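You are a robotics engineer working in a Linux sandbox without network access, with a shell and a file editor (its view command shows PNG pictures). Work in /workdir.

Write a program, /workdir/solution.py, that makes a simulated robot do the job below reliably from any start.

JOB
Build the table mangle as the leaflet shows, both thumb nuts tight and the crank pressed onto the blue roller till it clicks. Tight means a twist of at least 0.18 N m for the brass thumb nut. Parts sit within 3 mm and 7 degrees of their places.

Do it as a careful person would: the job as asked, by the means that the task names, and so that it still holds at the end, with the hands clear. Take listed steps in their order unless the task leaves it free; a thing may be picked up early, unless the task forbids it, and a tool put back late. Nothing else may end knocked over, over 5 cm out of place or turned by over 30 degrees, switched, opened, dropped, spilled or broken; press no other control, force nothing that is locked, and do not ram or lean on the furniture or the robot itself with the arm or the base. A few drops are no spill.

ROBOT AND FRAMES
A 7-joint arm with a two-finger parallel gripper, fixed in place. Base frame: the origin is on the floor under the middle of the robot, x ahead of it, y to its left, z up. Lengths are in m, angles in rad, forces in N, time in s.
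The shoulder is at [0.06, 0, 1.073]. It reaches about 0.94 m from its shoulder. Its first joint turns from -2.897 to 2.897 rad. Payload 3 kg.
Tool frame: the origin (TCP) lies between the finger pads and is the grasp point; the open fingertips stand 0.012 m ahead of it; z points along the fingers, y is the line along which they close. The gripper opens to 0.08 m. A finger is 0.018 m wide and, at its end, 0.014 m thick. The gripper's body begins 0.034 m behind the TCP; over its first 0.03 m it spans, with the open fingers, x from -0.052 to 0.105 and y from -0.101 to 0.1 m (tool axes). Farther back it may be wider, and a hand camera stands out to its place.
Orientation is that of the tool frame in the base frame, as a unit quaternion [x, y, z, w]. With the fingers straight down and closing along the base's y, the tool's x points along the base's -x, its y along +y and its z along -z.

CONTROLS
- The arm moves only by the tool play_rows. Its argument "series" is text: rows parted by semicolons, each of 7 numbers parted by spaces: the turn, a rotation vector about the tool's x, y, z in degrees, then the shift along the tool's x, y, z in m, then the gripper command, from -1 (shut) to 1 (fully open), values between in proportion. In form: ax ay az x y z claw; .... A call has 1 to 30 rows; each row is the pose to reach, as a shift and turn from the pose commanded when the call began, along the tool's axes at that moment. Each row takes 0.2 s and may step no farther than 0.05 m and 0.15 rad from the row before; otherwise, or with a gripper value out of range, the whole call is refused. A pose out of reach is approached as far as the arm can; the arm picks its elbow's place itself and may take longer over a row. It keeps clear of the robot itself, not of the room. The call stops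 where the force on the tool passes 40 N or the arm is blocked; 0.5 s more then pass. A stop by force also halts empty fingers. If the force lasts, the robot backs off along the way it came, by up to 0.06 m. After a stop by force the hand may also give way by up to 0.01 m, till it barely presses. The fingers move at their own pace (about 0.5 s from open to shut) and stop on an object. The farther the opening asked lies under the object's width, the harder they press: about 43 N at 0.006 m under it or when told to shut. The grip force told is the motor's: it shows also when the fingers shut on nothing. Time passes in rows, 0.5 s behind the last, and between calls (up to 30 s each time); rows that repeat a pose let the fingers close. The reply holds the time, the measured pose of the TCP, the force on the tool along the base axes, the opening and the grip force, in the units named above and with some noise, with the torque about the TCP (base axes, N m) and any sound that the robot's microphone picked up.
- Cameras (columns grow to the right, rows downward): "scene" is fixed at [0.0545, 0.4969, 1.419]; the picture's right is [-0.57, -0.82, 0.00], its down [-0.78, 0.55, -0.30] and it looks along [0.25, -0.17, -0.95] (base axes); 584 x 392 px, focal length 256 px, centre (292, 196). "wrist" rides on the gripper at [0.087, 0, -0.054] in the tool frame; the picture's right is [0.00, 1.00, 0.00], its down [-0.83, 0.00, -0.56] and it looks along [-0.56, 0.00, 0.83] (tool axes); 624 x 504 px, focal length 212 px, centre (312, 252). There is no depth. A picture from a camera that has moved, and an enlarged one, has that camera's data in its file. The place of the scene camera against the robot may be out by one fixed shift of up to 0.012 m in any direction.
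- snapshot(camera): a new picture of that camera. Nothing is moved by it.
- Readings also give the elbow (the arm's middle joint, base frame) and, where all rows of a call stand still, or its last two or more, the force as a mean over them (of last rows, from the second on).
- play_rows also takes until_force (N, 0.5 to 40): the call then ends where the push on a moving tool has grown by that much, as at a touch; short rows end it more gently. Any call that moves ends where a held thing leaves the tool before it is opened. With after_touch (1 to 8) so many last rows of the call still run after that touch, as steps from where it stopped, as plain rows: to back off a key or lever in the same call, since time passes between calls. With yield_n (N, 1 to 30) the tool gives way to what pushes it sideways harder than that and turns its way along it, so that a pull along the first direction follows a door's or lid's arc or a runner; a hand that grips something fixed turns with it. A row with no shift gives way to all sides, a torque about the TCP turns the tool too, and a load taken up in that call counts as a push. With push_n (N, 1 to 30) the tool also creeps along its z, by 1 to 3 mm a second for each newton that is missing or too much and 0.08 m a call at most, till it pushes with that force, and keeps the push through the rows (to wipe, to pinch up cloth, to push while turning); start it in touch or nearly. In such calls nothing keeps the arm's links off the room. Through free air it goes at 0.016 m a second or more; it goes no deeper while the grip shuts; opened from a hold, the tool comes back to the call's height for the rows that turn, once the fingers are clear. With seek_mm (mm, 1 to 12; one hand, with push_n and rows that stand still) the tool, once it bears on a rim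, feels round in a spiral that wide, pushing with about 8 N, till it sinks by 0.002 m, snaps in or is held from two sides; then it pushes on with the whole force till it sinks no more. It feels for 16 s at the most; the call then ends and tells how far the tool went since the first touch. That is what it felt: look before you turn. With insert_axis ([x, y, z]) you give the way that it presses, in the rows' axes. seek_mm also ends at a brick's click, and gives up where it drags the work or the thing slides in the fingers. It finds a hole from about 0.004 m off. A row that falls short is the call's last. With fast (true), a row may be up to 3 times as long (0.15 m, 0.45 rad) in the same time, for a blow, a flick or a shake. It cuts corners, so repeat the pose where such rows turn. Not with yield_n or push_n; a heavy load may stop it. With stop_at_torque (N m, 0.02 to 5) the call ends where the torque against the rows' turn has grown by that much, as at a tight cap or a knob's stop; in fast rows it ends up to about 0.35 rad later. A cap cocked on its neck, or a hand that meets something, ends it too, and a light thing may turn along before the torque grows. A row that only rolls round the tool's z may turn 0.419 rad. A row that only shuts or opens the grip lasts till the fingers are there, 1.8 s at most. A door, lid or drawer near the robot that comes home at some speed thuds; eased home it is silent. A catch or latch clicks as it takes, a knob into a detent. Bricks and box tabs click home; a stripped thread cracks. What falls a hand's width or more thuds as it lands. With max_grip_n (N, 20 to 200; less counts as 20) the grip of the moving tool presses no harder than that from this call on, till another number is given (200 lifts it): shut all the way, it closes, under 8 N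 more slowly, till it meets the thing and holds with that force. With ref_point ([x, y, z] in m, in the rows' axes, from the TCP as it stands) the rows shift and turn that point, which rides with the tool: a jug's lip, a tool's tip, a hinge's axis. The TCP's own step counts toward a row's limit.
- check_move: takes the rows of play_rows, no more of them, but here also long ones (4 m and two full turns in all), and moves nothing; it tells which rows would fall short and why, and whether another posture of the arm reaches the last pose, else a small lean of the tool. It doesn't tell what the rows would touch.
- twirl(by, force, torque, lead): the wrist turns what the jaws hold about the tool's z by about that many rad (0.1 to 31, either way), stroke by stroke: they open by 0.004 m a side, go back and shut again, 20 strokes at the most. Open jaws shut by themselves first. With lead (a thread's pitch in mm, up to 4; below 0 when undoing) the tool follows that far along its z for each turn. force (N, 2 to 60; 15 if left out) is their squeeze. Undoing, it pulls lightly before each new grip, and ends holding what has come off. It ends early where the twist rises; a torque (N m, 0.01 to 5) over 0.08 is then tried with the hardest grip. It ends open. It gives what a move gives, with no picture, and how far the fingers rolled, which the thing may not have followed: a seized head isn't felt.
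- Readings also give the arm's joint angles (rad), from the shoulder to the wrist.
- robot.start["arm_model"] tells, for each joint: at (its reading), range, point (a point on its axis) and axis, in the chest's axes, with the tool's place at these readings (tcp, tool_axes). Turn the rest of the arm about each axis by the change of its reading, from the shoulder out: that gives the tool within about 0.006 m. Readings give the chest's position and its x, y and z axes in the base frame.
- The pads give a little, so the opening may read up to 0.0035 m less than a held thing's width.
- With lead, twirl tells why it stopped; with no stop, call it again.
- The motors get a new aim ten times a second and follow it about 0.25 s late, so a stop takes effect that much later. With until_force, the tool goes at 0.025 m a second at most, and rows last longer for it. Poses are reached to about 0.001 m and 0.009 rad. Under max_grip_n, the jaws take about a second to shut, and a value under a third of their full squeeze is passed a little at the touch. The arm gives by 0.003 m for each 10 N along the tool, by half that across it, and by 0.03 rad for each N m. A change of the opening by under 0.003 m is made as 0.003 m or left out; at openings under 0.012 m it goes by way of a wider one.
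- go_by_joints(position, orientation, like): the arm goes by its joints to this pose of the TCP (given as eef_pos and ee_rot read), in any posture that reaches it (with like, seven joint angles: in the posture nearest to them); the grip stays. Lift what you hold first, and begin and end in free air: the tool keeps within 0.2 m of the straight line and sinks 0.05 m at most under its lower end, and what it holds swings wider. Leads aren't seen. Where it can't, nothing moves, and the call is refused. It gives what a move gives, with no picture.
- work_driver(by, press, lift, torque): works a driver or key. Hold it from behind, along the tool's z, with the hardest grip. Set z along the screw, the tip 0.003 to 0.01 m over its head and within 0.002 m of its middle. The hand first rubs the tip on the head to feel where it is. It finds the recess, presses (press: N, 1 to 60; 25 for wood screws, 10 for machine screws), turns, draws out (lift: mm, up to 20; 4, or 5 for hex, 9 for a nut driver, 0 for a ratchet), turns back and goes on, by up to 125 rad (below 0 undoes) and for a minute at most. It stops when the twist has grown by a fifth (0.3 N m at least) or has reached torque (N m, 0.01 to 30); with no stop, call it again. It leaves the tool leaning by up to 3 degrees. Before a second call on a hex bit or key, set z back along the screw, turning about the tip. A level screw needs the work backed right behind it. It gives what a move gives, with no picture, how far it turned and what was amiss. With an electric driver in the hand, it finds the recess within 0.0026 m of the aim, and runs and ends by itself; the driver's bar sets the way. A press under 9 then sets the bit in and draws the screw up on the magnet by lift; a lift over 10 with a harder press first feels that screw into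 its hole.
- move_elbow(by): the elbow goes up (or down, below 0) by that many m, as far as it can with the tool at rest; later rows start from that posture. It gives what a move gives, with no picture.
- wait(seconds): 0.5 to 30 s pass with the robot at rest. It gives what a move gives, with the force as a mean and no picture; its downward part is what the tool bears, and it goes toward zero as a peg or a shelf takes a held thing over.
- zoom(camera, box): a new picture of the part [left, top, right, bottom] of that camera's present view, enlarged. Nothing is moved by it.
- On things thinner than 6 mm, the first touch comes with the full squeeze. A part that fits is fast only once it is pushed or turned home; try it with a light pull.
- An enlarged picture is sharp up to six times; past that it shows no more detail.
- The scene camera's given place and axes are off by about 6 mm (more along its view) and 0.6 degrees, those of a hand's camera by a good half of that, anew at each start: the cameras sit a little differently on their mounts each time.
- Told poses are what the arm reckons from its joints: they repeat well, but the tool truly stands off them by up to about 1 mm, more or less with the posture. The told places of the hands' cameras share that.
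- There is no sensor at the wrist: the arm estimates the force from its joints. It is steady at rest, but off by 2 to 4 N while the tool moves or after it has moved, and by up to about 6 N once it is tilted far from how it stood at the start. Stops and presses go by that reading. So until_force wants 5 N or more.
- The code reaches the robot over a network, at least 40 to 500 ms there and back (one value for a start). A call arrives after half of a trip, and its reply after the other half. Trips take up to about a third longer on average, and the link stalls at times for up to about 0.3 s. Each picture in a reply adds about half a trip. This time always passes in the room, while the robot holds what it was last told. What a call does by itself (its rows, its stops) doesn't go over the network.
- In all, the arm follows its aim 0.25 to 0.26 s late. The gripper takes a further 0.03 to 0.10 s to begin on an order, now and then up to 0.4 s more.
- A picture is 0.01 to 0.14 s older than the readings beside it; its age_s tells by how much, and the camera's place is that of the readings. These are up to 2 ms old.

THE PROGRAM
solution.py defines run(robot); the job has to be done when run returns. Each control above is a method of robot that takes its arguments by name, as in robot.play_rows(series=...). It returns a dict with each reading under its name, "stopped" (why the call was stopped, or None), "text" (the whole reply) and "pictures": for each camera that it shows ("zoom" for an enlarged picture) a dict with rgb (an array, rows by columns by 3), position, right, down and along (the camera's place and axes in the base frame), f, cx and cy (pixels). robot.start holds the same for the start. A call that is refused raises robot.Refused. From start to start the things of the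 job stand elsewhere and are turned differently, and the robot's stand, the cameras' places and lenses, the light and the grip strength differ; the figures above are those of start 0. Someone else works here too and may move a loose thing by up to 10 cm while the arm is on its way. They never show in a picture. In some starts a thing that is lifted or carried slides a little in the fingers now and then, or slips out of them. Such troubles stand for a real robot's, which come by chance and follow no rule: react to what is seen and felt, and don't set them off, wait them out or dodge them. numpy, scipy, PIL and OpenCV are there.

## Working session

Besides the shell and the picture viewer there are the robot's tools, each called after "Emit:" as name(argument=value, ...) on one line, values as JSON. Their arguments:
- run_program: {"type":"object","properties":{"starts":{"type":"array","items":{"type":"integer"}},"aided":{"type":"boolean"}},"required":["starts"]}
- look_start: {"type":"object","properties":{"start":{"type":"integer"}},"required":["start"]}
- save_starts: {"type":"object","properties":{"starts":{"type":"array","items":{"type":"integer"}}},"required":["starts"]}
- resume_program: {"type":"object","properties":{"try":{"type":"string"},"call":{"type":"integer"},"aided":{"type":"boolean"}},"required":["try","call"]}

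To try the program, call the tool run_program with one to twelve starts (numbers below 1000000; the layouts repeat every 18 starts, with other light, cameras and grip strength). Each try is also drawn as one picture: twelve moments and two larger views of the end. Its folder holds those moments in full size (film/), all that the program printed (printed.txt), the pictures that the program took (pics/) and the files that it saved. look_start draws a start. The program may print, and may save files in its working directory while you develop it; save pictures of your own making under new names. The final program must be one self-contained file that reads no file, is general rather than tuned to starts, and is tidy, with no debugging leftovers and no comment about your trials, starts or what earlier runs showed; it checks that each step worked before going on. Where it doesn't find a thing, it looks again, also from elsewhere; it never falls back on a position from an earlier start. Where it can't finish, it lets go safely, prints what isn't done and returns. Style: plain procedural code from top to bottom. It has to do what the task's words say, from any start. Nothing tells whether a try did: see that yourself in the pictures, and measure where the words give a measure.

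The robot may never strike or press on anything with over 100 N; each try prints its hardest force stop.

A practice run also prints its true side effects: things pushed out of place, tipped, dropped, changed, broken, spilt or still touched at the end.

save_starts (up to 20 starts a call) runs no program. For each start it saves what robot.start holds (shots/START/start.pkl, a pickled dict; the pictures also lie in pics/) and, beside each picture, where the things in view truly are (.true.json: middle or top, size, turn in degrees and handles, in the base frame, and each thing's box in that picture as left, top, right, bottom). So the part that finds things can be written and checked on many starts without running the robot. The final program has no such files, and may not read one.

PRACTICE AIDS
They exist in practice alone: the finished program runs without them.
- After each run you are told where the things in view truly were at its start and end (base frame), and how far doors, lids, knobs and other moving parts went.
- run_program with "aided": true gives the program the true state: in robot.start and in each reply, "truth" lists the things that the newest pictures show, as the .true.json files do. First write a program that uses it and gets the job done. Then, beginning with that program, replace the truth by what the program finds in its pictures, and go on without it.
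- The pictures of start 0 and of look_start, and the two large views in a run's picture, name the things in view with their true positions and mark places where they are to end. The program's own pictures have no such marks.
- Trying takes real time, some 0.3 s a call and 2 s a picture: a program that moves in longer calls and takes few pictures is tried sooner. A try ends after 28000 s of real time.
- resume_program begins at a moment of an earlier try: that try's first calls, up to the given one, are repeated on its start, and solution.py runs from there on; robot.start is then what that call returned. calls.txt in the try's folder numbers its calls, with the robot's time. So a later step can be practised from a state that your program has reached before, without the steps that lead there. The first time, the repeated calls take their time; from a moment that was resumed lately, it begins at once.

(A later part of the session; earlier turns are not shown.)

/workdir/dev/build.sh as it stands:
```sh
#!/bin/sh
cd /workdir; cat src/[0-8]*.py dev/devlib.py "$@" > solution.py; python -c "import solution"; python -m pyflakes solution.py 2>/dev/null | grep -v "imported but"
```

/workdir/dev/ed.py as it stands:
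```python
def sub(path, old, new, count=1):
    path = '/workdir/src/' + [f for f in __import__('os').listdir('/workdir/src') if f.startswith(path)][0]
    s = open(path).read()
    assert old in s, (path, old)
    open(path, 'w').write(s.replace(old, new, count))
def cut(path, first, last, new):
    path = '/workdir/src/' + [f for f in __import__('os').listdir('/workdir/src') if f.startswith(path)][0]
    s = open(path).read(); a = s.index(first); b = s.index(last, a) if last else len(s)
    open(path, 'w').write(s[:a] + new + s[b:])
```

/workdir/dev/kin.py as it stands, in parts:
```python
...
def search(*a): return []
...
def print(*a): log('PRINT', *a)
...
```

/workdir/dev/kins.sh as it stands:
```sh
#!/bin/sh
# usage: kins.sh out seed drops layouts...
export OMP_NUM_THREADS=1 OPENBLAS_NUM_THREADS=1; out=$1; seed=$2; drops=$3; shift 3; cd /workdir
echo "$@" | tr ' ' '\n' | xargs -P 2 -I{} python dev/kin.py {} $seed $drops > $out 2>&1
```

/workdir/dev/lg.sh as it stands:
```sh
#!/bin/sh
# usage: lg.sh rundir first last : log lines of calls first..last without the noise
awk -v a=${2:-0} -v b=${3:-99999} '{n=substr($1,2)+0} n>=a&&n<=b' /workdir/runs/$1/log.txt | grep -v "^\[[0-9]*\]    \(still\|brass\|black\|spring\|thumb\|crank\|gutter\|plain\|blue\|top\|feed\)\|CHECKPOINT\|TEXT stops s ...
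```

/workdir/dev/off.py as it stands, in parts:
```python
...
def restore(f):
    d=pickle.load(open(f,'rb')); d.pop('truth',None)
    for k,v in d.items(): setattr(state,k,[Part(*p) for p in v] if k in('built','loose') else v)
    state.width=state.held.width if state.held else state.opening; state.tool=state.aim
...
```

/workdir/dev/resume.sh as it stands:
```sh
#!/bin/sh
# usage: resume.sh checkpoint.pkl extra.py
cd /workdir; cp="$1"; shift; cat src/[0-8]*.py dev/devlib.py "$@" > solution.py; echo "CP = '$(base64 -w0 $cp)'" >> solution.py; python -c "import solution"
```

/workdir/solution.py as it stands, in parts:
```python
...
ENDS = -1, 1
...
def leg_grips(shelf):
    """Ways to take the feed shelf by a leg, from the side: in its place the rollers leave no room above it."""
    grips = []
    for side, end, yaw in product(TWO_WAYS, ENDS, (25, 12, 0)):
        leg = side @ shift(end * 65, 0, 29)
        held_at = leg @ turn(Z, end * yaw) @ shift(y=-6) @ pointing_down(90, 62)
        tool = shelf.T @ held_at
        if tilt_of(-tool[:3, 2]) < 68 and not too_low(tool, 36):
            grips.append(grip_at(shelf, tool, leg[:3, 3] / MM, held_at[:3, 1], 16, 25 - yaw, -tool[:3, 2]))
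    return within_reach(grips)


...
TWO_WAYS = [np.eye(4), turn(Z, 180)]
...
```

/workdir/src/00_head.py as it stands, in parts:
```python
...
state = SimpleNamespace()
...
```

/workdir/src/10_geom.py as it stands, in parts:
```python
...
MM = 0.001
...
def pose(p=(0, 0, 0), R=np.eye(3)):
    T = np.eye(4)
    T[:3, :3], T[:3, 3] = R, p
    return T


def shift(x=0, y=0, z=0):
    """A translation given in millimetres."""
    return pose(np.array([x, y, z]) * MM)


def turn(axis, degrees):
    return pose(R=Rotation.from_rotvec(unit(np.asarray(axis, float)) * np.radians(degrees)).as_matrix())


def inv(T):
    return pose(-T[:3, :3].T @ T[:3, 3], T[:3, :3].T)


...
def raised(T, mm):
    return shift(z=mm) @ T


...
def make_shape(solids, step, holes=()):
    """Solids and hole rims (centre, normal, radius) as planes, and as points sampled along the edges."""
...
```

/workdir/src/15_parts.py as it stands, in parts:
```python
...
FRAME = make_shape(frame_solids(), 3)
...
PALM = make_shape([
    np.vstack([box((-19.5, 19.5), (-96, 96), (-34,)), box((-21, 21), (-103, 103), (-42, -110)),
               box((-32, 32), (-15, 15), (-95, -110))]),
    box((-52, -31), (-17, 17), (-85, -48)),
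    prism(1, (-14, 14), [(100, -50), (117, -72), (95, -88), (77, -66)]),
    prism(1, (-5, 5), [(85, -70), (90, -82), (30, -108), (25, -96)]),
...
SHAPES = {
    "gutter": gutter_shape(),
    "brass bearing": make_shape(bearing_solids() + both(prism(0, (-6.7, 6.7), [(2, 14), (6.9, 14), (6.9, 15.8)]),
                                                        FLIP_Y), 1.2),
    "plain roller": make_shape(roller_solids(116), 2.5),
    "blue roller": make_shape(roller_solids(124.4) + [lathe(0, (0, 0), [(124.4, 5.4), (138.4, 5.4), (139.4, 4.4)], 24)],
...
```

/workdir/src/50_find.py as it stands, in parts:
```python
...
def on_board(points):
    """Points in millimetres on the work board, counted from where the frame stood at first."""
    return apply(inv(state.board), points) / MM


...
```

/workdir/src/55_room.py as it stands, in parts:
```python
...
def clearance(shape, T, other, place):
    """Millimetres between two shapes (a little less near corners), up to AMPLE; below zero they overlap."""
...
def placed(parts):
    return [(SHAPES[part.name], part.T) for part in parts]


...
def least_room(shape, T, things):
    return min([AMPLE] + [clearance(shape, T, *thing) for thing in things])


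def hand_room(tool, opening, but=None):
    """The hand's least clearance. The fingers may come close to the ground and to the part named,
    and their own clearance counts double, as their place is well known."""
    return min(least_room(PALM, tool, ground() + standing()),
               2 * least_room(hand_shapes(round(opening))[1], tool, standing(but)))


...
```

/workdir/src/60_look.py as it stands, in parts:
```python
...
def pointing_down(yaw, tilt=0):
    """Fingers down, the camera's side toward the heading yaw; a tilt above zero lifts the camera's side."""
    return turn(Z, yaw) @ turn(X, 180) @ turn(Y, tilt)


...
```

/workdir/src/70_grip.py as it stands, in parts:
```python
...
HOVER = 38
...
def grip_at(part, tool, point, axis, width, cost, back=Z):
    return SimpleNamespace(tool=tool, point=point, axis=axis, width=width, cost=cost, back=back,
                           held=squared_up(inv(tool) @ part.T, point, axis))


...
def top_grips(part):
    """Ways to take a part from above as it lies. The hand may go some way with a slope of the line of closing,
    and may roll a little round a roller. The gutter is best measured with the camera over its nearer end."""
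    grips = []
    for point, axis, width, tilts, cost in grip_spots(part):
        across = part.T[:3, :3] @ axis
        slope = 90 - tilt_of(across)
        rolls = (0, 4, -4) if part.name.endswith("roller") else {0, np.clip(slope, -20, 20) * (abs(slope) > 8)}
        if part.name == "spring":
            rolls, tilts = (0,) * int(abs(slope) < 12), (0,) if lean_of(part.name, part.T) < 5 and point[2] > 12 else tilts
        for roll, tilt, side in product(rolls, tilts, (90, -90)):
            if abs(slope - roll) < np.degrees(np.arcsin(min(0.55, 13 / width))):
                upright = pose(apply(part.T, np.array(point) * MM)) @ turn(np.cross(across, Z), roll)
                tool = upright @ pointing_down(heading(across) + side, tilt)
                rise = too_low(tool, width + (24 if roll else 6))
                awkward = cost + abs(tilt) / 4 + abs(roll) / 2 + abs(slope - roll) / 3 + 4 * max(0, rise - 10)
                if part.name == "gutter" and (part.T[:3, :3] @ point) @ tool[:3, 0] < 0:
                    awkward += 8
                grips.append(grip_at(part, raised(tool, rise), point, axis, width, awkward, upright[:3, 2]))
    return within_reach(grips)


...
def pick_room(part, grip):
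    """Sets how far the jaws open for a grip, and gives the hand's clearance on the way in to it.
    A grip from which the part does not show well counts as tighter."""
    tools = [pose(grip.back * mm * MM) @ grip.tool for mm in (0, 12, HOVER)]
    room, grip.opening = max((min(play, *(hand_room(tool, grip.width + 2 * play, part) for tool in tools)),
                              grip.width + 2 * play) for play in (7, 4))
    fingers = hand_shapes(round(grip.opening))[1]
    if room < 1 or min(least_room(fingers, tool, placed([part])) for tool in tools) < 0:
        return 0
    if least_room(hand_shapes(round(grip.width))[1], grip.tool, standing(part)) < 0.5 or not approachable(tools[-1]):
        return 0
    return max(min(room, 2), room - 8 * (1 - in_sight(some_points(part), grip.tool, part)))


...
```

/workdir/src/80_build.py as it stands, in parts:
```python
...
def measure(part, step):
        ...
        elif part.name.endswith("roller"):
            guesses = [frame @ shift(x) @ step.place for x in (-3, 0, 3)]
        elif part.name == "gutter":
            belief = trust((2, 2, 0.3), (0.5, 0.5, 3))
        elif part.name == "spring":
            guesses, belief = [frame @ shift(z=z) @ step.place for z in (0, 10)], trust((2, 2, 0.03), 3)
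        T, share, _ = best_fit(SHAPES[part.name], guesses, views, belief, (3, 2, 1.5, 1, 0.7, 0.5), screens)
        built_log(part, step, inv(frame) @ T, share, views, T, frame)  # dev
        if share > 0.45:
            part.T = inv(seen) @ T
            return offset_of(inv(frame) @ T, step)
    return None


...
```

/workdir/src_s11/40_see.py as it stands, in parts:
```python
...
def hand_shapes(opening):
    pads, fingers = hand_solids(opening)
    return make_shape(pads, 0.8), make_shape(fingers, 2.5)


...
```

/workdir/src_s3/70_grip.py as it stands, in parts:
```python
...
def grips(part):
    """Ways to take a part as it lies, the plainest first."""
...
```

```bash
cd /workdir; grep -E "^(661|662|663|676|677|686|687|702) " runs/038_start98/replies.txt | cut -c1-520; cat > /tmp/c1.py <<'EOF'
exec(open('/workdir/dev/off.py').read())
import re
restore('/workdir/runs/038_start98/cp663.pkl')
for call in 663,677,687,702:
    l=[l for l in open('/workdir/runs/038_start98/replies.txt') if l.startswith('%d '%call)][0]
    g=lambda k: np.array(json.loads(re.search(k+r': (\[.*?\])',l).group(1)))
    T=pose(g('eef_pos'),Rotation.from_quat(g('ee_rot')).as_matrix())
    print(call,on_board(T[:3,3]),'x',T[:3,0]@state.board[:3,:3],'z',T[:3,2]@state.board[:3,:3],'F',g('ft_force')@T[:3,:3],'M',g('ft_torque')@T[:3,:3])
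    for k,s in enumerate(PALM['solids']+hand_shapes(30)[1]['solids']):
        sh=make_shape([s/MM],4)
        r=[(round(clearance(sh,T,SHAPES[p.name],p.T),1),p.name) for p in state.built+state.loose]+[(round(clearance(sh,T,FRAME,state.frame),1),'frame')]
        if min(r)[0]<25: print('   ',k,sorted(r)[:2])
EOF
python /tmp/c1.py
```

```text
661 play_rows {} t: 1697.2 | eef_pos: [0.4932, 0.3565, 0.7893] | ee_rot: [-0.377, 0.898, 0.089, 0.209] | ft_force: [-5.2, -4.4, 7.8] | ft_torque: [0.38, -0.12, -0.12] | grip_width: 0.0297 | finger_force: 0.2 | joint angles: [0.517, 0.564, 0.175, 2.393, 0.087, -0.264, -0.243] | elbow: [0.26, 0.13, 1.2969] | joints allow a turn about the tool's z of: [3.665, -5.061] | chest position: [-0.0001, -0.0003, 1.0729] | chest axes: [[1.0, 0.0, 0.0002], [0.0, 1.0, 0.0002], [-0.0002, -0.0002, 1.0]]
662 play_rows {'until_force': 8} t: 1698.2 | eef_pos: [0.4944, 0.3561, 0.79] | ee_rot: [-0.375, 0.899, 0.088, 0.208] | ft_force: [-1.6, -0.8, -1.6] | ft_torque: [0.21, -0.2, -0.14] | grip_width: 0.0297 | finger_force: 0.1 | joint angles: [0.517, 0.56, 0.173, 2.391, 0.089, -0.255, -0.243] | elbow: [0.2591, 0.129, 1.2979] | joints allow a turn about the tool's z of: [3.665, -5.061] | chest position: [0.0003, 0.0001, 1.0729] | chest axes: [[1.0, 0.0, -0.0002], [0.0, 1.0, -0.0001], [0.0002, 0.0001, 1.0]] | stopped in r
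663 play_rows {'until_force': 8} t: 1698.9 | eef_pos: [0.4945, 0.3563, 0.7899] | ee_rot: [-0.375, 0.899, 0.087, 0.207] | ft_force: [-1.5, -1.6, -0.2] | ft_torque: [0.22, -0.13, -0.26] | grip_width: 0.0297 | finger_force: 0.2 | joint angles: [0.522, 0.56, 0.168, 2.389, 0.093, -0.251, -0.243] | elbow: [0.2582, 0.13, 1.298] | joints allow a turn about the tool's z of: [3.84, -5.061] | chest position: [0.0001, -0.0001, 1.0729] | chest axes: [[1.0, 0.0, 0.0], [0.0, 1.0, 0.0], [0.0, 0.0, 1.0]] | stopped in row 1: the for
676 zoom {'camera': 'wrist', 'box': [0, 108, 379, 415]} 
677 play_rows {} t: 1741.4 | eef_pos: [0.4021, 0.4476, 0.7902] | ee_rot: [-0.371, 0.903, 0.083, 0.199] | ft_force: [-1.3, -0.6, 0.0] | ft_torque: [0.08, -0.06, -0.15] | grip_width: 0.0297 | finger_force: 0.1 | joint angles: [1.148, 0.571, -0.311, 2.346, -0.527, -0.218, 0.682] | elbow: [0.18, 0.206, 1.296] | joints allow a turn about the tool's z of: [4.712, -5.411] | chest position: [-0.0, -0.0002, 1.0729] | chest axes: [[1.0, 0.0, 0.0001], [0.0, 1.0, 0.0001], [-0.0001, -0.0001, 1.0]] | stops so far: 1, the hardest
686 play_rows {'until_force': 8} t: 1775.9 | eef_pos: [0.3955, 0.4426, 0.7507] | ee_rot: [-0.376, 0.917, 0.048, 0.123] | ft_force: [-1.1, -0.2, 0.7] | ft_torque: [-0.13, -0.03, -0.09] | grip_width: 0.0294 | finger_force: 0.0 | joint angles: [0.932, 0.618, -0.068, 2.278, -0.433, -0.019, 0.538] | elbow: [0.2141, 0.1971, 1.2829] | joints allow a turn about the tool's z of: [2.793, -4.712] | chest position: [0.0001, -0.0001, 1.0729] | chest axes: [[1.0, 0.0, 0.0], [0.0, 1.0, 0.0], [0.0, 0.0, 1.0]] | stops so far: 1, th
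687 play_rows {'until_force': 8} t: 1777.0 | eef_pos: [0.3954, 0.4426, 0.7507] | ee_rot: [-0.376, 0.917, 0.048, 0.123] | ft_force: [-2.4, 0.3, -0.8] | ft_torque: [-0.13, -0.22, -0.19] | grip_width: 0.0294 | finger_force: 0.5 | joint angles: [0.932, 0.618, -0.068, 2.279, -0.433, -0.021, 0.536] | elbow: [0.2141, 0.1971, 1.2829] | joints allow a turn about the tool's z of: [2.793, -4.712] | chest position: [0.0001, -0.0001, 1.0729] | chest axes: [[1.0, 0.0, 0.0], [0.0, 1.0, 0.0], [0.0, 0.0, 1.0]] | stops so far: 1, th
702 play_rows {'until_force': 8} t: 1821.4 | eef_pos: [0.4877, 0.3512, 0.7505] | ee_rot: [-0.382, 0.915, 0.05, 0.121] | ft_force: [-2.8, -1.5, 3.4] | ft_torque: [0.1, -0.11, -0.16] | grip_width: 0.0301 | finger_force: 0.0 | joint angles: [0.559, 0.618, 0.065, 2.293, -0.332, -0.028, 0.147] | elbow: [0.269, 0.137, 1.2831] | joints allow a turn about the tool's z of: [3.142, -4.538] | chest position: [0.0001, -0.0002, 1.0729] | chest axes: [[1.0, 0.0, 0.0], [0.0, 1.0, 0.0001], [0.0, -0.0001, 1.0]] | stops so far: 1, t
663 [ 77.21 -70.    61.25] x [ 0.01 -0.9  -0.44] z [-0.    0.44 -0.9 ] F [ 2.06 -0.06 -0.78] M [ 0.06 -0.25  0.26]
    1 [(np.float64(12.9), 'frame'), (np.float64(14.1), 'top bar')]
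    7 [(np.float64(0.9), 'feed shelf'), (np.float64(21.9), 'frame')]
    8 [(np.float64(1.0), 'feed shelf'), (np.float64(24.2), 'frame')]
    9 [(np.float64(18.0), 'feed shelf'), (30, 'black bearing')]
    10 [(np.float64(18.1), 'feed shelf'), (np.float64(26.4), 'frame')]
677 [-52.69 -70.99  61.54] x [-0.   -0.91 -0.42] z [-0.    0.42 -0.91] F [ 1.22  0.49 -0.57] M [ 0.05 -0.1   0.14]
    1 [(np.float64(14.4), 'top bar'), (np.float64(24.6), 'frame')]
    7 [(np.float64(0.8), 'feed shelf'), (np.float64(22.1), 'frame')]
    8 [(np.float64(1.0), 'feed shelf'), (np.float64(24.7), 'frame')]
    9 [(np.float64(17.6), 'feed shelf'), (np.float64(27.4), 'frame')]
    10 [(np.float64(17.9), 'feed shelf'), (30, 'black bearing')]
687 [-53.87 -79.27  22.04] x [-0.   -0.97 -0.26] z [ 0.01  0.26 -0.97] F [1.65 1.9  0.37] M [ 0.29 -0.06  0.12]
    0 [(np.float64(9.2), 'feed shelf'), (30, 'black bearing')]
    1 [(np.float64(18.2), 'feed shelf'), (np.float64(21.0), 'top bar')]
    5 [(np.float64(13.1), 'top bar'), (30, 'black bearing')]
    7 [(np.float64(2.9), 'frame'), (np.float64(7.2), 'feed shelf')]
    8 [(np.float64(3.2), 'frame'), (np.float64(6.5), 'feed shelf')]
    9 [(np.float64(11.8), 'feed shelf'), (np.float64(12.2), 'frame')]
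    10 [(np.float64(12.3), 'feed shelf'), (np.float64(17.8), 'frame')]
702 [ 76.02 -78.42  21.85] x [ 0.01 -0.97 -0.26] z [-0.    0.26 -0.97] F [ 2.05  0.93 -4.07] M [ 0.05 -0.15  0.15]
    0 [(np.float64(9.6), 'feed shelf'), (30, 'black bearing')]
    1 [(np.float64(10.3), 'frame'), (np.float64(18.4), 'feed shelf')]
    5 [(np.float64(9.7), 'thumb nut'), (np.float64(11.2), 'top bar')]
    7 [(np.float64(2.4), 'frame'), (np.float64(7.5), 'feed shelf')]
    8 [(np.float64(2.2), 'frame'), (np.float64(6.4), 'feed shelf')]
    9 [(np.float64(11.7), 'frame'), (np.float64(12.1), 'feed shelf')]
    10 [(np.float64(12.0), 'feed shelf'), (np.float64(17.6), 'frame')]
```

```bash
cd /workdir; cat > /tmp/e1.py <<'EOF'
exec(open('/workdir/dev/ed.py').read())
sub('70', '''                grips.append(grip_at(part, raised(tool, rise), point, axis, width, awkward, upright[:3, 2]))''',
'''                back = -tool[:3, 2] if part.name == "feed shelf" else upright[:3, 2]
                grips.append(grip_at(part, raised(tool, rise), point, axis, width, awkward, back))''')
cut('70', '    tools = [pose(grip.back * mm * MM) @ grip.tool for mm in (0, 12, HOVER)]', '    if least_room(hand_shapes(round(grip.width))', '''    tools = [pose(grip.back * mm * MM) @ grip.tool for mm in (0, 6, 12, 21, 30, HOVER)]
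    options = []
    for play in 7, 4:
        opening = grip.width + 2 * play
        own = [least_room(hand_shapes(round(opening))[1], tool, placed([part])) for tool in tools]
        around_it = [hand_room(tool, opening, part) for tool in tools[:1] + tools[2::3]]
        options.append((min(play, *around_it, 0.6 + 1.2 * min(own[1:])) * (own[0] >= 0), opening))
    room, grip.opening = max(options)
    if room < 1:
        return 0
''')
EOF
python /tmp/e1.py; sed -n '/^def pick_room/,/^def best_of/p' src/70_grip.py; SHELF="lean lean 74.4 180" sh dev/kins.sh /tmp/k1 0 0 8 11; cat /tmp/k1 | cut -c1-420; sh dev/resume.sh runs/037_start102/cp589.pkl; (sh dev/kins.sh /tmp/k2 1 0 $(seq 0 17) &)
```

```text
def pick_room(part, grip):
    """Sets how far the jaws open for a grip, and gives the hand's clearance on the way in to it.
    A grip from which the part does not show well counts as tighter."""
    tools = [pose(grip.back * mm * MM) @ grip.tool for mm in (0, 6, 12, 21, 30, HOVER)]
    options = []
    for play in 7, 4:
        opening = grip.width + 2 * play
        own = [least_room(hand_shapes(round(opening))[1], tool, placed([part])) for tool in tools]
        around_it = [hand_room(tool, opening, part) for tool in tools[:1] + tools[2::3]]
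        options.append((min(play, *around_it, 0.6 + 1.2 * min(own[1:])) * (own[0] >= 0), opening))
    room, grip.opening = max(options)
    if room < 1:
        return 0
    if least_room(hand_shapes(round(grip.width))[1], grip.tool, standing(part)) < 0.5 or not approachable(tools[-1]):
        return 0
    return max(min(room, 2), room - 8 * (1 - in_sight(some_points(part), grip.tool, part)))


def best_of(options, room_for, enough):
Still running in the background as job /tmp/bash_jobs.1000/372cc4d119ad (pid 8469).
```

Emit:
resume_program(try="037_start102", call=589, aided=true)

```text
start 102: the program ran to its end; ended at 1533 s after 58 calls; force stops 0; side effects: none; picture: runs/039_start102/film.png
truly, at the start (base frame, m): table mangle frame middle [0.518, 0.49, 0.808], turned -45.0 degrees; mangle gutter middle [0.481, 0.233, 0.737], turned -164.0 degrees; plain roller middle [0.757, 0.283, 0.748], turned -134.0 degrees; drive roller middle [0.712, 0.222, 0.748], turned -137.0 degrees; brass bearing middle [0.371, 0.298, 0.736], turned -141.0 degrees; black bearing middle [0.343, 0.397, 0.741], turned -7.0 degrees; coil spring middle [0.361, 0.573, 0.741], turned -45.0 degrees; brass bearing middle [0.171, 0.61, 0.736], turned 12.0 degrees; black bearing middle [0.213, 0.388, 0.737], turned 146.0 degrees; coil spring middle [0.23, 0.696, 0.741], turned 116.0 degrees; mangle top bar middle [0.346, 0.693, 0.742], turned -45.0 degrees; feed shelf middle [0.145, 0.5, 0.757], turned -45.0 degrees; brass thumb nut middle [0.278, 0.366, 0.737], turned -159.0 degrees; brass thumb nut middle [0.102, 0.673, 0.732], turned 50.0 degrees; black roller crank middle [0.639, 0.119, 0.739], turned -146.0 degrees; grey work board middle [0.467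, 0.396, 0.732], turned -45.0 degrees
truly, at the end (base frame, m): table mangle frame middle [0.518, 0.49, 0.808], turned -45.0 degrees; mangle gutter middle [0.524, 0.497, 0.749], turned 135.0 degrees; plain roller middle [0.524, 0.496, 0.78], turned 45.0 degrees; drive roller middle [0.533, 0.488, 0.818], turned -135.0 degrees; brass bearing middle [0.453, 0.567, 0.766], turned 135.0 degrees; black bearing middle [0.454, 0.566, 0.837], turned -45.0 degrees; brass bearing middle [0.595, 0.425, 0.766], turned -45.0 degrees; black bearing middle [0.594, 0.425, 0.837], turned 135.0 degrees; mangle top bar middle [0.524, 0.497, 0.876], turned 135.0 degrees; feed shelf middle [0.275, 0.536, 0.759], turned -43.0 degrees; brass thumb nut middle [0.468, 0.581, 0.879], turned -169.0 degrees; brass thumb nut middle [0.581, 0.411, 0.879], turned -93.0 degrees; black roller crank middle [0.638, 0.388, 0.79], turned 45.0 degrees; grey work board middle [0.467, 0.396, 0.732], turned -45.0 degrees
Trying again: the mangle's frame does not show where it stood.
Trying again: the mangle's frame does not show where it stood.
Trying again: the mangle's frame does not show where it stood.
Trying again: the mangle's frame does not show where it stood.
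Trying again: the mangle's frame does not show where it stood.
Trying again: the mangle's frame does not show where it stood.
Trying again: the mangle's frame does not show where it stood.
Trying again: the mangle's frame does not show where it stood.
Not done: the feed shelf could not be fitted.
```

```bash
cd /workdir; cat /tmp/bash_jobs.1000/372cc4d119ad/stdout | tail -12 | cut -c1-520; cat /tmp/k2; ps aux | grep kin.py | head -3
```

```text
    return max(min(room, 2), room - 8 * (1 - in_sight(some_points(part), grip.tool, part)))


def best_of(options, room_for, enough):
8 FAIL the feed shelf could not be fitted ['!  TOPPLED lean [ -5. -67.  22.] yaw 0', 'grip feed shelf [65  0 25] [1. 0. 0.] tilt -25 30', 'put down feed shelf [ 102.57 -227.63   21.31] tilt -8 lean 75', 'grip feed shelf [-65   0  25] [1. 0. 0.] tilt 0 30', 'put down feed shelf [ -23.52 -195.92   14.43] tilt 0 lean 74', 'grip feed shelf [-65   0  25] [1. 0. 0.] tilt 0 30', 'put down feed shelf [ -23.52 -195.92   14.43
11 FAIL the feed shelf could not be fitted ['!  TOPPLED lean [-11. -67.  22.] yaw 0', 'grip feed shelf [65  0 25] [1. 0. 0.] tilt -25 30', 'put down feed shelf [ 132.57 -227.63   21.31] tilt -8 lean 75', 'grip feed shelf [-65   0  25] [1. 0. 0.] tilt 0 30', 'put down feed shelf [   6.48 -195.92   14.43] tilt 0 lean 74', 'grip feed shelf [-65   0  25] [1. 0. 0.] tilt 0 30', 'put down feed shelf [   6.48 -195.92   14.4
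11 FAIL the feed shelf could not be fitted ['!  TOPPLED lean [ -0. -67.  22.] yaw 0', 'grip feed shelf [-65   0  25] [1. 0. 0.] tilt -15 30', 'put down feed shelf [-113.52 -195.93   14.94] tilt -14 lean 75', 'grip feed shelf [-65   0  25] [1. 0. 0.] tilt 0 30', 'put down feed shelf [-113.52 -195.92   14.43] tilt 0 lean 74', 'grip feed shelf [-65   0  25] [1. 0. 0.] tilt 0 30', 'put down feed shelf [-113.52 -195.92   
8 FAIL the feed shelf could not be fitted ['!  TOPPLED lean [ 15. -67.  22.] yaw 0', 'grip feed shelf [-65   0  25] [1. 0. 0.] tilt -15 30', 'put down feed shelf [ -53.52 -195.93   14.94] tilt -14 lean 75', 'grip feed shelf [-65   0  25] [1. 0. 0.] tilt 0 30', 'put down feed shelf [ -53.52 -195.92   14.43] tilt 0 lean 74', 'grip feed shelf [-65   0  25] [1. 0. 0.] tilt 0 30', 'put down feed shelf [ -53.52 -195.92   1
11 FAIL the feed shelf could not be fitted ['!  TOPPLED 74.4 [-311. -226.   15.] yaw -8', 'grip feed shelf [-65   0  25] [1. 0. 0.] tilt 0 30', 'put down feed shelf [-112.05 -190.43   14.43] tilt 0 lean 74', 'grip feed shelf [-65   0  25] [1. 0. 0.] tilt 0 30', 'put down feed shelf [-112.05 -190.43   14.43] tilt 0 lean 74', 'grip feed shelf [-65   0  25] [1. 0. 0.] tilt 0 30', 'put down feed shelf [-112.05 -190.43   
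8 FAIL the feed shelf could not be fitted ['!  TOPPLED 74.4 [ 190. -111.   15.] yaw 160', 'grip feed shelf [-65   0  25] [1. 0. 0.] tilt 0 30', 'put down feed shelf [ 163.52 -195.92   14.43] tilt 0 lean 74', 'grip feed shelf [65  0 25] [1. 0. 0.] tilt 0 30', 'put down feed shelf [  37.95 -229.57   14.43] tilt 0 lean 74', 'grip feed shelf [65  0 25] [1. 0. 0.] tilt 0 30', 'put down feed shelf [  37.95 -229.57   14.43]
11 FAIL the feed shelf could not be fitted ['!  TOPPLED 180 [-284. -229.   28.] yaw 109', 'grip feed shelf [65  0 25] [1. 0. 0.] tilt -38 30', 'put down feed shelf [  37.98 -229.67   20.12] tilt 56 lean 86', 'grip feed shelf [65  0 25] [1. 0. 0.] tilt 0 30', 'put down feed shelf [  36.48 -195.92   14.43] tilt 0 lean 74', 'grip feed shelf [65  0 25] [1. 0. 0.] tilt 0 30', 'put down feed shelf [  36.48 -195.92   14.43]
8 FAIL the feed shelf could not be fitted ['!  TOPPLED 180 [ -41. -190.   28.] yaw -174', 'grip feed shelf [65  0 14] [1. 0. 0.] tilt -38 30', 'put down feed shelf [ -56.39 -206.62   19.35] tilt 56 lean 86', 'grip feed shelf [65  0 25] [1. 0. 0.] tilt 0 30', 'put down feed shelf [ -53.52 -195.92   14.43] tilt 0 lean 74', 'grip feed shelf [65  0 25] [1. 0. 0.] tilt 0 30', 'put down feed shelf [ -53.52 -195.92   14.43]
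# 1 1 OK rows 2460 cpu 71 detours 0 putdowns [] seat [3.9]
# 0 1 OK rows 2451 cpu 75 detours 1 putdowns ['thumb nut'] seat []
# 3 1 OK rows 2494 cpu 81 detours 1 putdowns ['thumb nut'] seat []
# 2 1 OK rows 2790 cpu 120 detours 0 putdowns ['feed shelf', 'brass bearing', 'black bearing', 'thumb nut'] seat []
      !! PALM 0.4 [-242. -240.   42.]
# 4 1 OK rows 2455 cpu 77 detours 0 putdowns ['brass bearing'] seat []
# 5 1 OK rows 2674 cpu 80 detours 0 putdowns ['black bearing', 'black bearing'] seat []
# 6 1 OK rows 2530 cpu 77 detours 0 putdowns ['thumb nut', 'feed shelf'] seat []
# 7 1 OK rows 2413 cpu 71 detours 0 putdowns [] seat []
# 8 1 OK rows 2615 cpu 72 detours 1 putdowns ['black bearing'] seat []
# 9 1 OK rows 2486 cpu 71 detours 0 putdowns ['black bearing'] seat []
# 10 1 OK rows 2604 cpu 74 detours 0 putdowns ['black bearing', 'black bearing'] seat []
# 11 1 OK rows 2709 cpu 91 detours 0 putdowns ['brass bearing', 'black bearing', 'spring ['] seat []
# 12 1 OK rows 2543 cpu 80 detours 2 putdowns ['black bearing', 'thumb nut'] seat []
      !  SWING [ 1.  -0.1 -0.   2.3 -0.   0.9  1. ] [ 0.2  0.7  0.7  2.1 -2.5 -0.1  1.5]
# 13 1 OK rows 2409 cpu 68 detours 1 putdowns ['thumb nut'] seat []
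# 14 1 OK rows 2498 cpu 64 detours 0 putdowns [] seat [3.0]
# 15 1 OK rows 2598 cpu 73 detours 0 putdowns ['brass bearing', 'feed shelf'] seat [3.9]
# 16 1 OK rows 2623 cpu 77 detours 0 putdowns ['brass bearing', 'thumb nut'] seat [3.9]
      !! PALM -0.1 [-422. -173.   43.]
# 17 1 OK rows 2400 cpu 64 detours 1 putdowns [] seat []
agent     8652  0.0  0.0   4320  2652 ?        S    11:40   0:00 grep kin.py
```

```bash
cd /workdir; cat > /tmp/c2.py <<'EOF'
exec(open('/workdir/dev/off.py').read())
S=SHAPES['feed shelf']
for z,tilt in (29,62),(27,62),(26,62),(29,65),(27,64):
  for yaw in 25,12,0:
    T=shift(65,0,z)@turn(Z,yaw)@shift(y=-6)@pointing_down(90,tilt)
    print(z,tilt,yaw,[round(clearance(hand_shapes(30)[1],T@shift(z=-mm),S,np.eye(4)),1) for mm in (0,6,12,21,30,38)], round(clearance(hand_shapes(16)[1],T@shift(z=-12),S,np.eye(4)),1), 'palm %.1f'%clearance(PALM,T,S,np.eye(4)))
EOF
python /tmp/c2.py | sed 's/np.float64//g'
```

```text
29 62 25 [(3.4), (3.6), (3.2), (2.7), (2.7), (4.2)] 0.7 palm 1.7
29 62 12 [(2.2), (2.0), (2.5), (0.4), (0.4), (1.3)] 0.8 palm 4.1
29 62 0 [(0.4), (0.4), (0.4), (2.1), (1.8), (4.6)] 0.4 palm 6.1
27 62 25 [(5.3), (5.0), (4.6), (3.6), (3.6), (4.7)] 0.7 palm 0.8
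27 62 12 [(3.7), (3.8), (3.4), (2.1), (2.0), (1.9)] 0.8 palm 3.2
27 62 0 [(1.8), (1.8), (1.9), (2.2), (3.5), (4.6)] 0.8 palm 5.0
26 62 25 [(5.3), (5.8), (5.6), (4.1), (4.4), (4.7)] 0.7 palm 0.3
26 62 12 [(4.0), (4.3), (4.4), (3.0), (2.3), (2.5)] 0.8 palm 2.7
26 62 0 [(2.5), (2.4), (2.7), (2.7), (3.5), (4.8)] 0.8 palm 5.0
29 65 25 [(4.0), (4.4), (3.8), (3.4), (3.4), (4.7)] 0.7 palm 2.5
29 65 12 [(2.9), (3.0), (3.3), (1.5), (1.6), (2.1)] 0.9 palm 4.9
29 65 0 [(1.5), (1.4), (1.5), (3.0), (2.7), (5.5)] 0.9 palm 6.7
27 64 25 [(5.8), (5.4), (5.0), (4.2), (4.4), (4.7)] 0.7 palm 1.3
27 64 12 [(4.3), (4.3), (3.9), (3.1), (2.7), (2.6)] 0.9 palm 3.5
27 64 0 [(2.4), (2.4), (2.5), (3.0), (4.2), (5.3)] 0.9 palm 6.1
```

```bash
cd /workdir; cat > /tmp/e1.py <<'EOF'
exec(open('/workdir/dev/ed.py').read())
sub('70', '''    for side, end, yaw in product(TWO_WAYS, ENDS, (25, 12, 0)):
        leg = side @ shift(end * 65, 0, 29)
''', '''    for side, end, (yaw, z) in product(TWO_WAYS, ENDS, ((25, 29), (12, 27), (0, 26))):
        leg = side @ shift(end * 65, 0, z)
''')
EOF
python /tmp/e1.py; sh dev/resume.sh runs/037_start102/cp589.pkl; SHELF="lean 74.4 180" timeout 300 sh dev/kins.sh /tmp/k1 0 0 8 11; cat /tmp/k1 | cut -c1-420; tail -c 300 solution.py | cut -c1-100; ls -la solution.py
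```

```text
8 ok ['!  TOPPLED lean [ -5. -67.  22.] yaw 0', 'grip feed shelf [65  0 25] [1. 0. 0.] tilt -25 30', 'put down feed shelf [ 102.57 -227.63   21.31] tilt -8 lean 75', 'grip feed shelf [-65.   0.  27.] [ 0.98 -0.21  0.  ] tilt -12 30', 'seat room 11.9'] detours 0
8 ok ['!  TOPPLED 74.4 [ -72. -180.   15.] yaw -2', 'grip feed shelf [-65   0  25] [1. 0. 0.] tilt 0 30', 'put down feed shelf [-112.05 -190.43   14.43] tilt 0 lean 74', 'grip feed shelf [-65.   0.  27.] [-0.98 -0.21  0.  ] tilt -12 24', 'seat room 9.6'] detours 0
11 ok ['!  TOPPLED lean [-11. -67.  22.] yaw 0', 'grip feed shelf [65  0 25] [1. 0. 0.] tilt -25 30', 'put down feed shelf [ -52.57 -192.37   21.31] tilt -8 lean 75', 'grip feed shelf [65.  0. 27.] [0.98 0.21 0.  ] tilt -12 24', 'seat room 11.9'] detours 0
8 ok ['!  TOPPLED 180 [-259. -173.   28.] yaw 179', 'grip feed shelf [65  0 25] [1. 0. 0.] tilt -38 30', 'put down feed shelf [ -53.55 -196.02   20.12] tilt 56 lean 86', 'grip feed shelf [65. -0. 27.] [-0.98  0.21  0.  ] tilt -12 30', 'seat room 11.9'] detours 0
11 ok ['!  TOPPLED 74.4 [  67. -245.   15.] yaw -45', 'grip feed shelf [65. -0. 29.] [-0.91  0.42  0.  ] tilt -10 30', 'seat room 11.9'] detours 0
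11 ok ['!  TOPPLED 180 [ 283. -239.   28.] yaw -172', 'grip feed shelf [-65   0  25] [1. 0. 0.] tilt -38 30', 'put down feed shelf [  28.04 -223.88   20.12] tilt 56 lean 86', 'grip feed shelf [65.  0. 27.] [0.98 0.21 0.  ] tilt -12 24', 'seat room 11.9'] detours 0
4DAABdlChHP+f3ztkWhytHP+qPXCj1wo9lamkBAABqSQEAAGpqAQAATU0CdX2UKGqWAwAAjA5tYW5nbGUgbGVhZmxldJRqmAMAAF
-rw-r--r-- 1 agent agent 171894 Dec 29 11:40 solution.py
```

Emit:
resume_program(try="037_start102", call=589, aided=true)

```text
start 102: the program ran to its end; ended at 1760 s after 122 calls; force stops 0; side effects: none; picture: runs/040_start102/film.png
truly, at the start (base frame, m): table mangle frame middle [0.518, 0.49, 0.808], turned -45.0 degrees; mangle gutter middle [0.481, 0.233, 0.737], turned -164.0 degrees; plain roller middle [0.757, 0.283, 0.748], turned -134.0 degrees; drive roller middle [0.712, 0.222, 0.748], turned -137.0 degrees; brass bearing middle [0.371, 0.298, 0.736], turned -141.0 degrees; black bearing middle [0.343, 0.397, 0.741], turned -7.0 degrees; coil spring middle [0.361, 0.573, 0.741], turned -45.0 degrees; brass bearing middle [0.171, 0.61, 0.736], turned 12.0 degrees; black bearing middle [0.213, 0.388, 0.737], turned 146.0 degrees; coil spring middle [0.23, 0.696, 0.741], turned 116.0 degrees; mangle top bar middle [0.346, 0.693, 0.742], turned -45.0 degrees; feed shelf middle [0.145, 0.5, 0.757], turned -45.0 degrees; brass thumb nut middle [0.278, 0.366, 0.737], turned -159.0 degrees; brass thumb nut middle [0.102, 0.673, 0.732], turned 50.0 degrees; black roller crank middle [0.639, 0.119, 0.739], turned -146.0 degrees; grey work board middle [0.467, 0.396, 0.732], turned -45.0 degrees
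truly, at the end (base frame, m): table mangle frame middle [0.518, 0.49, 0.808], turned -45.0 degrees; mangle gutter middle [0.524, 0.497, 0.749], turned 135.0 degrees; plain roller middle [0.524, 0.496, 0.78], turned 45.0 degrees; drive roller middle [0.533, 0.488, 0.818], turned -135.0 degrees; brass bearing middle [0.453, 0.567, 0.766], turned 135.0 degrees; black bearing middle [0.454, 0.566, 0.837], turned -45.0 degrees; brass bearing middle [0.595, 0.425, 0.766], turned -45.0 degrees; black bearing middle [0.594, 0.425, 0.837], turned 135.0 degrees; mangle top bar middle [0.524, 0.497, 0.876], turned 135.0 degrees; feed shelf middle [0.488, 0.46, 0.769], turned -45.0 degrees; brass thumb nut middle [0.468, 0.581, 0.879], turned -169.0 degrees; brass thumb nut middle [0.581, 0.411, 0.879], turned -93.0 degrees; black roller crank middle [0.636, 0.387, 0.79], turned 45.0 degrees; grey work board middle [0.467, 0.396, 0.732], turned -45.0 degrees; mangle leaflet middle [0.642, 0.678, 0.853], turned -34.0 degrees
The mangle is built.
```

```bash
cd /workdir; sh dev/lg.sh 040_start102 589 665 170; cp -r src src_s12
```

```text
[589] ===== 13 feed shelf
[593] match None 0.50 [-271. -266.   25.] None truth feed shelf T179 [-130.4  -36.8   -4.5]
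[597] match None 0.50 [-271. -266.   25.] None truth feed shelf T179 [-130.4  -36.8   -4.5]
[603] frame in survey 0.78 [-0.3 -0.2 -0.9 -0.   0.  -0.2]
[603]    large feed shelf 0.94 [-204. -148.   28.]
[607] match feed shelf 0.90 [-205. -148.   30.] lean 179 truth feed shelf T179 [ 0.1 -0.3  0.7]
[607] survey, large done; missing []
[607] survey done; missing []
[611] match feed shelf 0.90 [-205. -148.   30.] lean 178 truth feed shelf T179 [ 0.2 -0.1  0.7]
[611] grip feed shelf [-65   0  25] [1. 0. 0.] tilt -38 30
[614] hover fit 0.79 [-0.2 -0.3  0.4 -0.9  0.6  0.5]
[616] feel 30.0 left 0.4 F [2.9 0.5 0. ] None [-0.1  1.  -0.2  0.1  0.   0.1]
[617] gripped w 16.0 of 16.0 F [ 3.5  1.5 -0.9] [ 0.   0.6 -0.1  0.   0.1  0.1]
[618] swung 0.68/0.68 [ 0.2 -0.2 -0.2  0.2 -0.2  0. ]
[618] in hand 0.68/0.77 w 16.0 [ 0.2 -0.2 -0.2  0.2 -0.2  0. ] [-2.5  0.2  5.7  0.9  8.7 -0.4]
[619] put down feed shelf [ -53.22 -195.91   20.68] tilt 56 lean 86
[620] elbow 0.016 [ 1.01  0.95  0.28  1.33  0.02  1.51 -2.74] [ 0.   0.6 -0.1  0.  -0.   0.2]
[622] feel 20.0 left -0.6 F [ 3.  -0.4 -0.2] None [ 0.1 -0.1 -0.6  0.  -0.  -0.1]
[629] match feed shelf 0.80 [   9. -214.   15.] lean 75 truth feed shelf T74 [-0.7 -0.6 -0.8]
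[629] grip feed shelf [65. -0. 27.] [-0.98  0.21  0.  ] tilt -12 30
[632] hover fit 0.83 [-0.3 -0.8  0.2 -0.2 -0.2  0.4]
[634] feel 30.0 left -0.3 F [3.8 0.9 1.3] None [-0.2  0.3 -0.4  0.1 -0.3 -0.1]
[635] gripped w 15.0 of 16.0 F [3.6 0.9 1.5] [ 0.1  0.4 -0.2 -0.2 -0.3 -0.3]
[636] swung 0.83/0.83 [ 0.2 -0.3 -0.1  0.2 -0.   0.2]
[636] in hand 0.83/0.96 w 15.0 [ 0.2 -0.3 -0.1  0.2 -0.   0.2] [-0.5 -0.1 -0.9  0.6 -1.  -0.2]
[637] seat room 11.9
[639] swung 0.59/0.49 [-0.8 -0.  -0.4  0.2 -1.4 -0.1]
[639] in hand 0.59/0.96 w 15.0 [ 0.  -0.   0.   0.  -0.1 -0. ] [ 1.4  0.1  0.2  0.6  0.5 -0.2]
[640] frame here 0.88 [-0.2  0.   0.1  0.  -0.  -0.1]
[646] feel 48.0 left -0.1 F [ 2.3 -0.8 -1.4] None [-0.2  0.1 -0.1  0.1 -0.2 -0.1]
[647] frame here 0.94 [-0.2  0.2  0.4  0.   0.  -0.1]
[651] feel 29.7 left -0.0 F [ 1.4  0.4 -0.8] None [ 0.1  0.3 -0.   0.  -0.3 -0.1]
[658] SITS feed shelf 0.97 [-0.1 -0.4 -1. ] 0.3 truth [-0.   0.6  0. ] T0 frame [-0.4  0.1 -0. ]
[662] SITS blue roller 0.85 [ 0.2  0.8 -1.6] 0.1 truth [0.3 0.2 0. ] T90 frame [-0.1  0.1  0. ]
```

```bash
cd /workdir; cat > /tmp/e1.py <<'EOF'
exec(open('/workdir/dev/ed.py').read())
sub('80', '''        if share > 0.45:
            part.T = inv(seen) @ T''', '''        if share > (0.45 if part.name in ("spring", "crank") else 0.56):
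            part.T = inv(seen) @ T''')
EOF
python /tmp/e1.py; for d in runs/03[3-7]_*; do echo "$d $(grep -c . $d/replies.txt) $(grep END $d/log.txt | cut -c1-100)"; grep -E "TROUBLE" $d/log.txt | cut -c1-90 | head -6 | sed 's/^/      /'; done
```

```text
runs/033_start58 877 [877] END [] cpu 274 t 1732.7
      [315] TROUBLE the spring is no longer where it was
      [357] TROUBLE the spring is no longer where it was
      [560] TROUBLE the crank did not go in
      [602] TROUBLE the crank did not go in
      [658] TROUBLE the crank did not go in
      [700] TROUBLE the crank did not go in
runs/033_start61 237 [237] END ['the plain roller could not be fitted', 'still to be fitted: plain roller, blue roller, b
      [157] TROUBLE the jaws did not close on the part as they should
      [169] TROUBLE the jaws did not close on the part as they should
      [180] TROUBLE the jaws did not close on the part as they should
      [191] TROUBLE the jaws did not close on the part as they should
      [202] TROUBLE the jaws did not close on the part as they should
      [213] TROUBLE the jaws did not close on the part as they should
runs/033_start65 227 [227] END ['the brass bearing could not be fitted', 'still to be fitted: brass bearing, plain roller
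      [96] TROUBLE the brass bearing is no longer where it was
      [141] TROUBLE the fingers met something on their way in
      [153] TROUBLE the fingers met something on their way in
      [165] TROUBLE the fingers met something on their way in
      [177] TROUBLE the fingers met something on their way in
      [189] TROUBLE the fingers met something on their way in
runs/033_start68 949 [949] END ['the spring could not be fitted', 'still to be fitted: spring, top bar, thumb nut, thumb 
      [272] TROUBLE no black bearing was found
      [431] TROUBLE no black bearing was found
      [490] TROUBLE no black bearing was found
      [529] TROUBLE no black bearing was found
      [571] TROUBLE no black bearing was found
      [694] TROUBLE no spring was found
runs/034_start58 404 [712] END [] cpu 46 t 1454.1
runs/035_start72 99 [99] END ['the gutter could not be fitted', 'still to be fitted: gutter, brass bearing, brass bearin
      [78] TROUBLE the gutter met something in front of its place
      [82] TROUBLE the mangle's frame does not show where it stood
      [84] TROUBLE the mangle's frame does not show where it stood
      [86] TROUBLE the mangle's frame does not show where it stood
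      [88] TROUBLE the mangle's frame does not show where it stood
      [90] TROUBLE the mangle's frame does not show where it stood
runs/035_start74 152 [152] END ['the gutter could not be fitted', 'no clear way was found', 'still to be fitted: gutter, 
      [79] TROUBLE the gutter met something in front of its place
      [94] TROUBLE the gutter met something in front of its place
      [104] TROUBLE no clear way was found
      [112] TROUBLE no clear way was found
      [120] TROUBLE no clear way was found
      [128] TROUBLE no clear way was found
runs/035_start77 126 
      [126] TROUBLE the brass bearing has slipped out of the fingers
runs/035_start82 212 [212] END ['the brass bearing could not be fitted', 'still to be fitted: brass bearing, plain roller
      [94] TROUBLE the brass bearing is no longer where it was
      [137] TROUBLE no brass bearing was found
      [143] TROUBLE no brass bearing was found
      [172] TROUBLE no brass bearing was found
      [178] TROUBLE no brass bearing was found
      [189] TROUBLE no brass bearing was found
runs/035_start83 246 
      [246] TROUBLE the black bearing has slipped out of the fingers
runs/035_start84 659 [659] END ['the gutter may not sit in its place'] cpu 219 t 1415.2
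      [454] TROUBLE the jaws did not close on the part as they should
runs/036_start72 695 [695] END [] cpu 202 t 1433.7
      [319] TROUBLE the spring did not go in
      [351] TROUBLE the spring did not go in
runs/036_start77 1037 [1037] END ['the spring may not sit in its place'] cpu 777 t 2480.7
      [76] TROUBLE the gutter met something in front of its place
      [85] TROUBLE the gutter met something in front of its place
      [271] TROUBLE the jaws did not close on the part as they should
      [319] TROUBLE the black bearing has slipped out of the fingers
      [340] TROUBLE the black bearing is no longer where it was
      [365] TROUBLE the hand has no room to put the black bearing in as it holds it
runs/036_start82 730 [730] END ['the spring may not sit in its place'] cpu 239 t 1614.6
      [80] TROUBLE the gutter met something in front of its place
      [92] TROUBLE the gutter met something in front of its place
      [259] TROUBLE the black bearing is no longer where it was
runs/036_start83 837 [837] END [] cpu 296 t 2064.5
      [106] TROUBLE the brass bearing has slipped out of the fingers
      [128] TROUBLE the hand has no room to put the brass bearing in as it holds it
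      [132] TROUBLE the hand has no room to put the brass bearing in as it holds it
      [410] TROUBLE the spring did not go in
      [458] TROUBLE the spring did not go in
runs/037_start102 732 [732] END ['the feed shelf could not be fitted', 'still to be fitted: feed shelf'] cpu 674 t 2045.1
      [657] TROUBLE no feed shelf was found
      [675] TROUBLE no feed shelf was found
      [701] TROUBLE no feed shelf was found
      [711] TROUBLE there is no clear view of a part
      [722] TROUBLE there is no clear view of a part
      [725] TROUBLE there is no clear view of a part
runs/037_start105 614 [614] END [] cpu 240 t 1563.0
      [144] TROUBLE the brass bearing has slipped out of the fingers
runs/037_start107 571 [571] END [] cpu 200 t 1444.5
runs/037_start92 668 [668] END [] cpu 286 t 1673.4
      [188] TROUBLE the jaws did not close on the part as they should
      [444] TROUBLE the hand has no room to put the thumb nut in as it holds it
      [446] TROUBLE the hand has no room to put the thumb nut in as it holds it
runs/037_start96 658 [658] END [] cpu 212 t 1364.1
      [482] TROUBLE the crank has slipped out of the fingers
      [504] TROUBLE the crank has slipped out of the fingers
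runs/037_start98 739 [739] END ['the feed shelf could not be fitted', 'still to be fitted: feed shelf'] cpu 799 t 2003.2
      [240] TROUBLE the hand has no room to put the plain roller in as it holds it
      [242] TROUBLE the hand has no room to put the plain roller in as it holds it
      [626] TROUBLE the feed shelf has slipped out of the fingers
      [666] TROUBLE the feed shelf does not sit as it should
      [704] TROUBLE no feed shelf was found
      [722] TROUBLE the hand cannot get at the feed shelf
```

```bash
cd /workdir; timeout 540 sh dev/kins.sh /tmp/k1 2 1 1 3 9 13 16 7; cat /tmp/k1 | cut -c1-250; sh dev/build.sh; tail -c 200 solution.py
```

```text
# 1 2 CRASH ^^^^^
Exception: stuck ===== 6 black bearing rows 1188 cpu 52 detours 1 putdowns [] seat [3.9]
      !  DROP black bearing [-55.  90. 177.] lean 90
      TROUBLE the hand cannot get at the black bearing
# 3 2 OK rows 2515 cpu 77 detours 1 putdowns ['thumb nut'] seat []
# 13 2 OK rows 2941 cpu 107 detours 3 putdowns ['thumb nut', 'thumb nut', 'thumb nut'] seat []
      !  DROP spring [-119.   75.  157.] lean 0
      !  DROP thumb nut [171. -24. 177.] lean 180
# 9 2 OK rows 2766 cpu 140 detours 0 putdowns ['black bearing', 'spring ['] seat []
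      !  DROP plain roller [  79. -208.  170.] lean 0
      !  DROP spring [  79. -138.   87.] lean 90
# 7 2 OK rows 2609 cpu 87 detours 0 putdowns ['brass bearing'] seat []
      !  DROP brass bearing [  -8. -214.   75.] lean 90
# 16 2 OK rows 2971 cpu 103 detours 0 putdowns ['brass bearing', 'thumb nut', 'thumb nut'] seat [3.9]
      !  DROP brass bearing [ 131. -110.  165.] lean 0
      !  DROP thumb nut [-123. -138.   56.] lean 45
      !! PALM -0.1 [-422. -173.   43.]
, k, [Part(*p) for p in v] if k in ('built', 'loose') else v and Part(*v) if k == 'slipped' else v)
def report():
    log('END', state.faults, 'cpu %.0f' % time.process_time(), 't', state.reply['t'])
```

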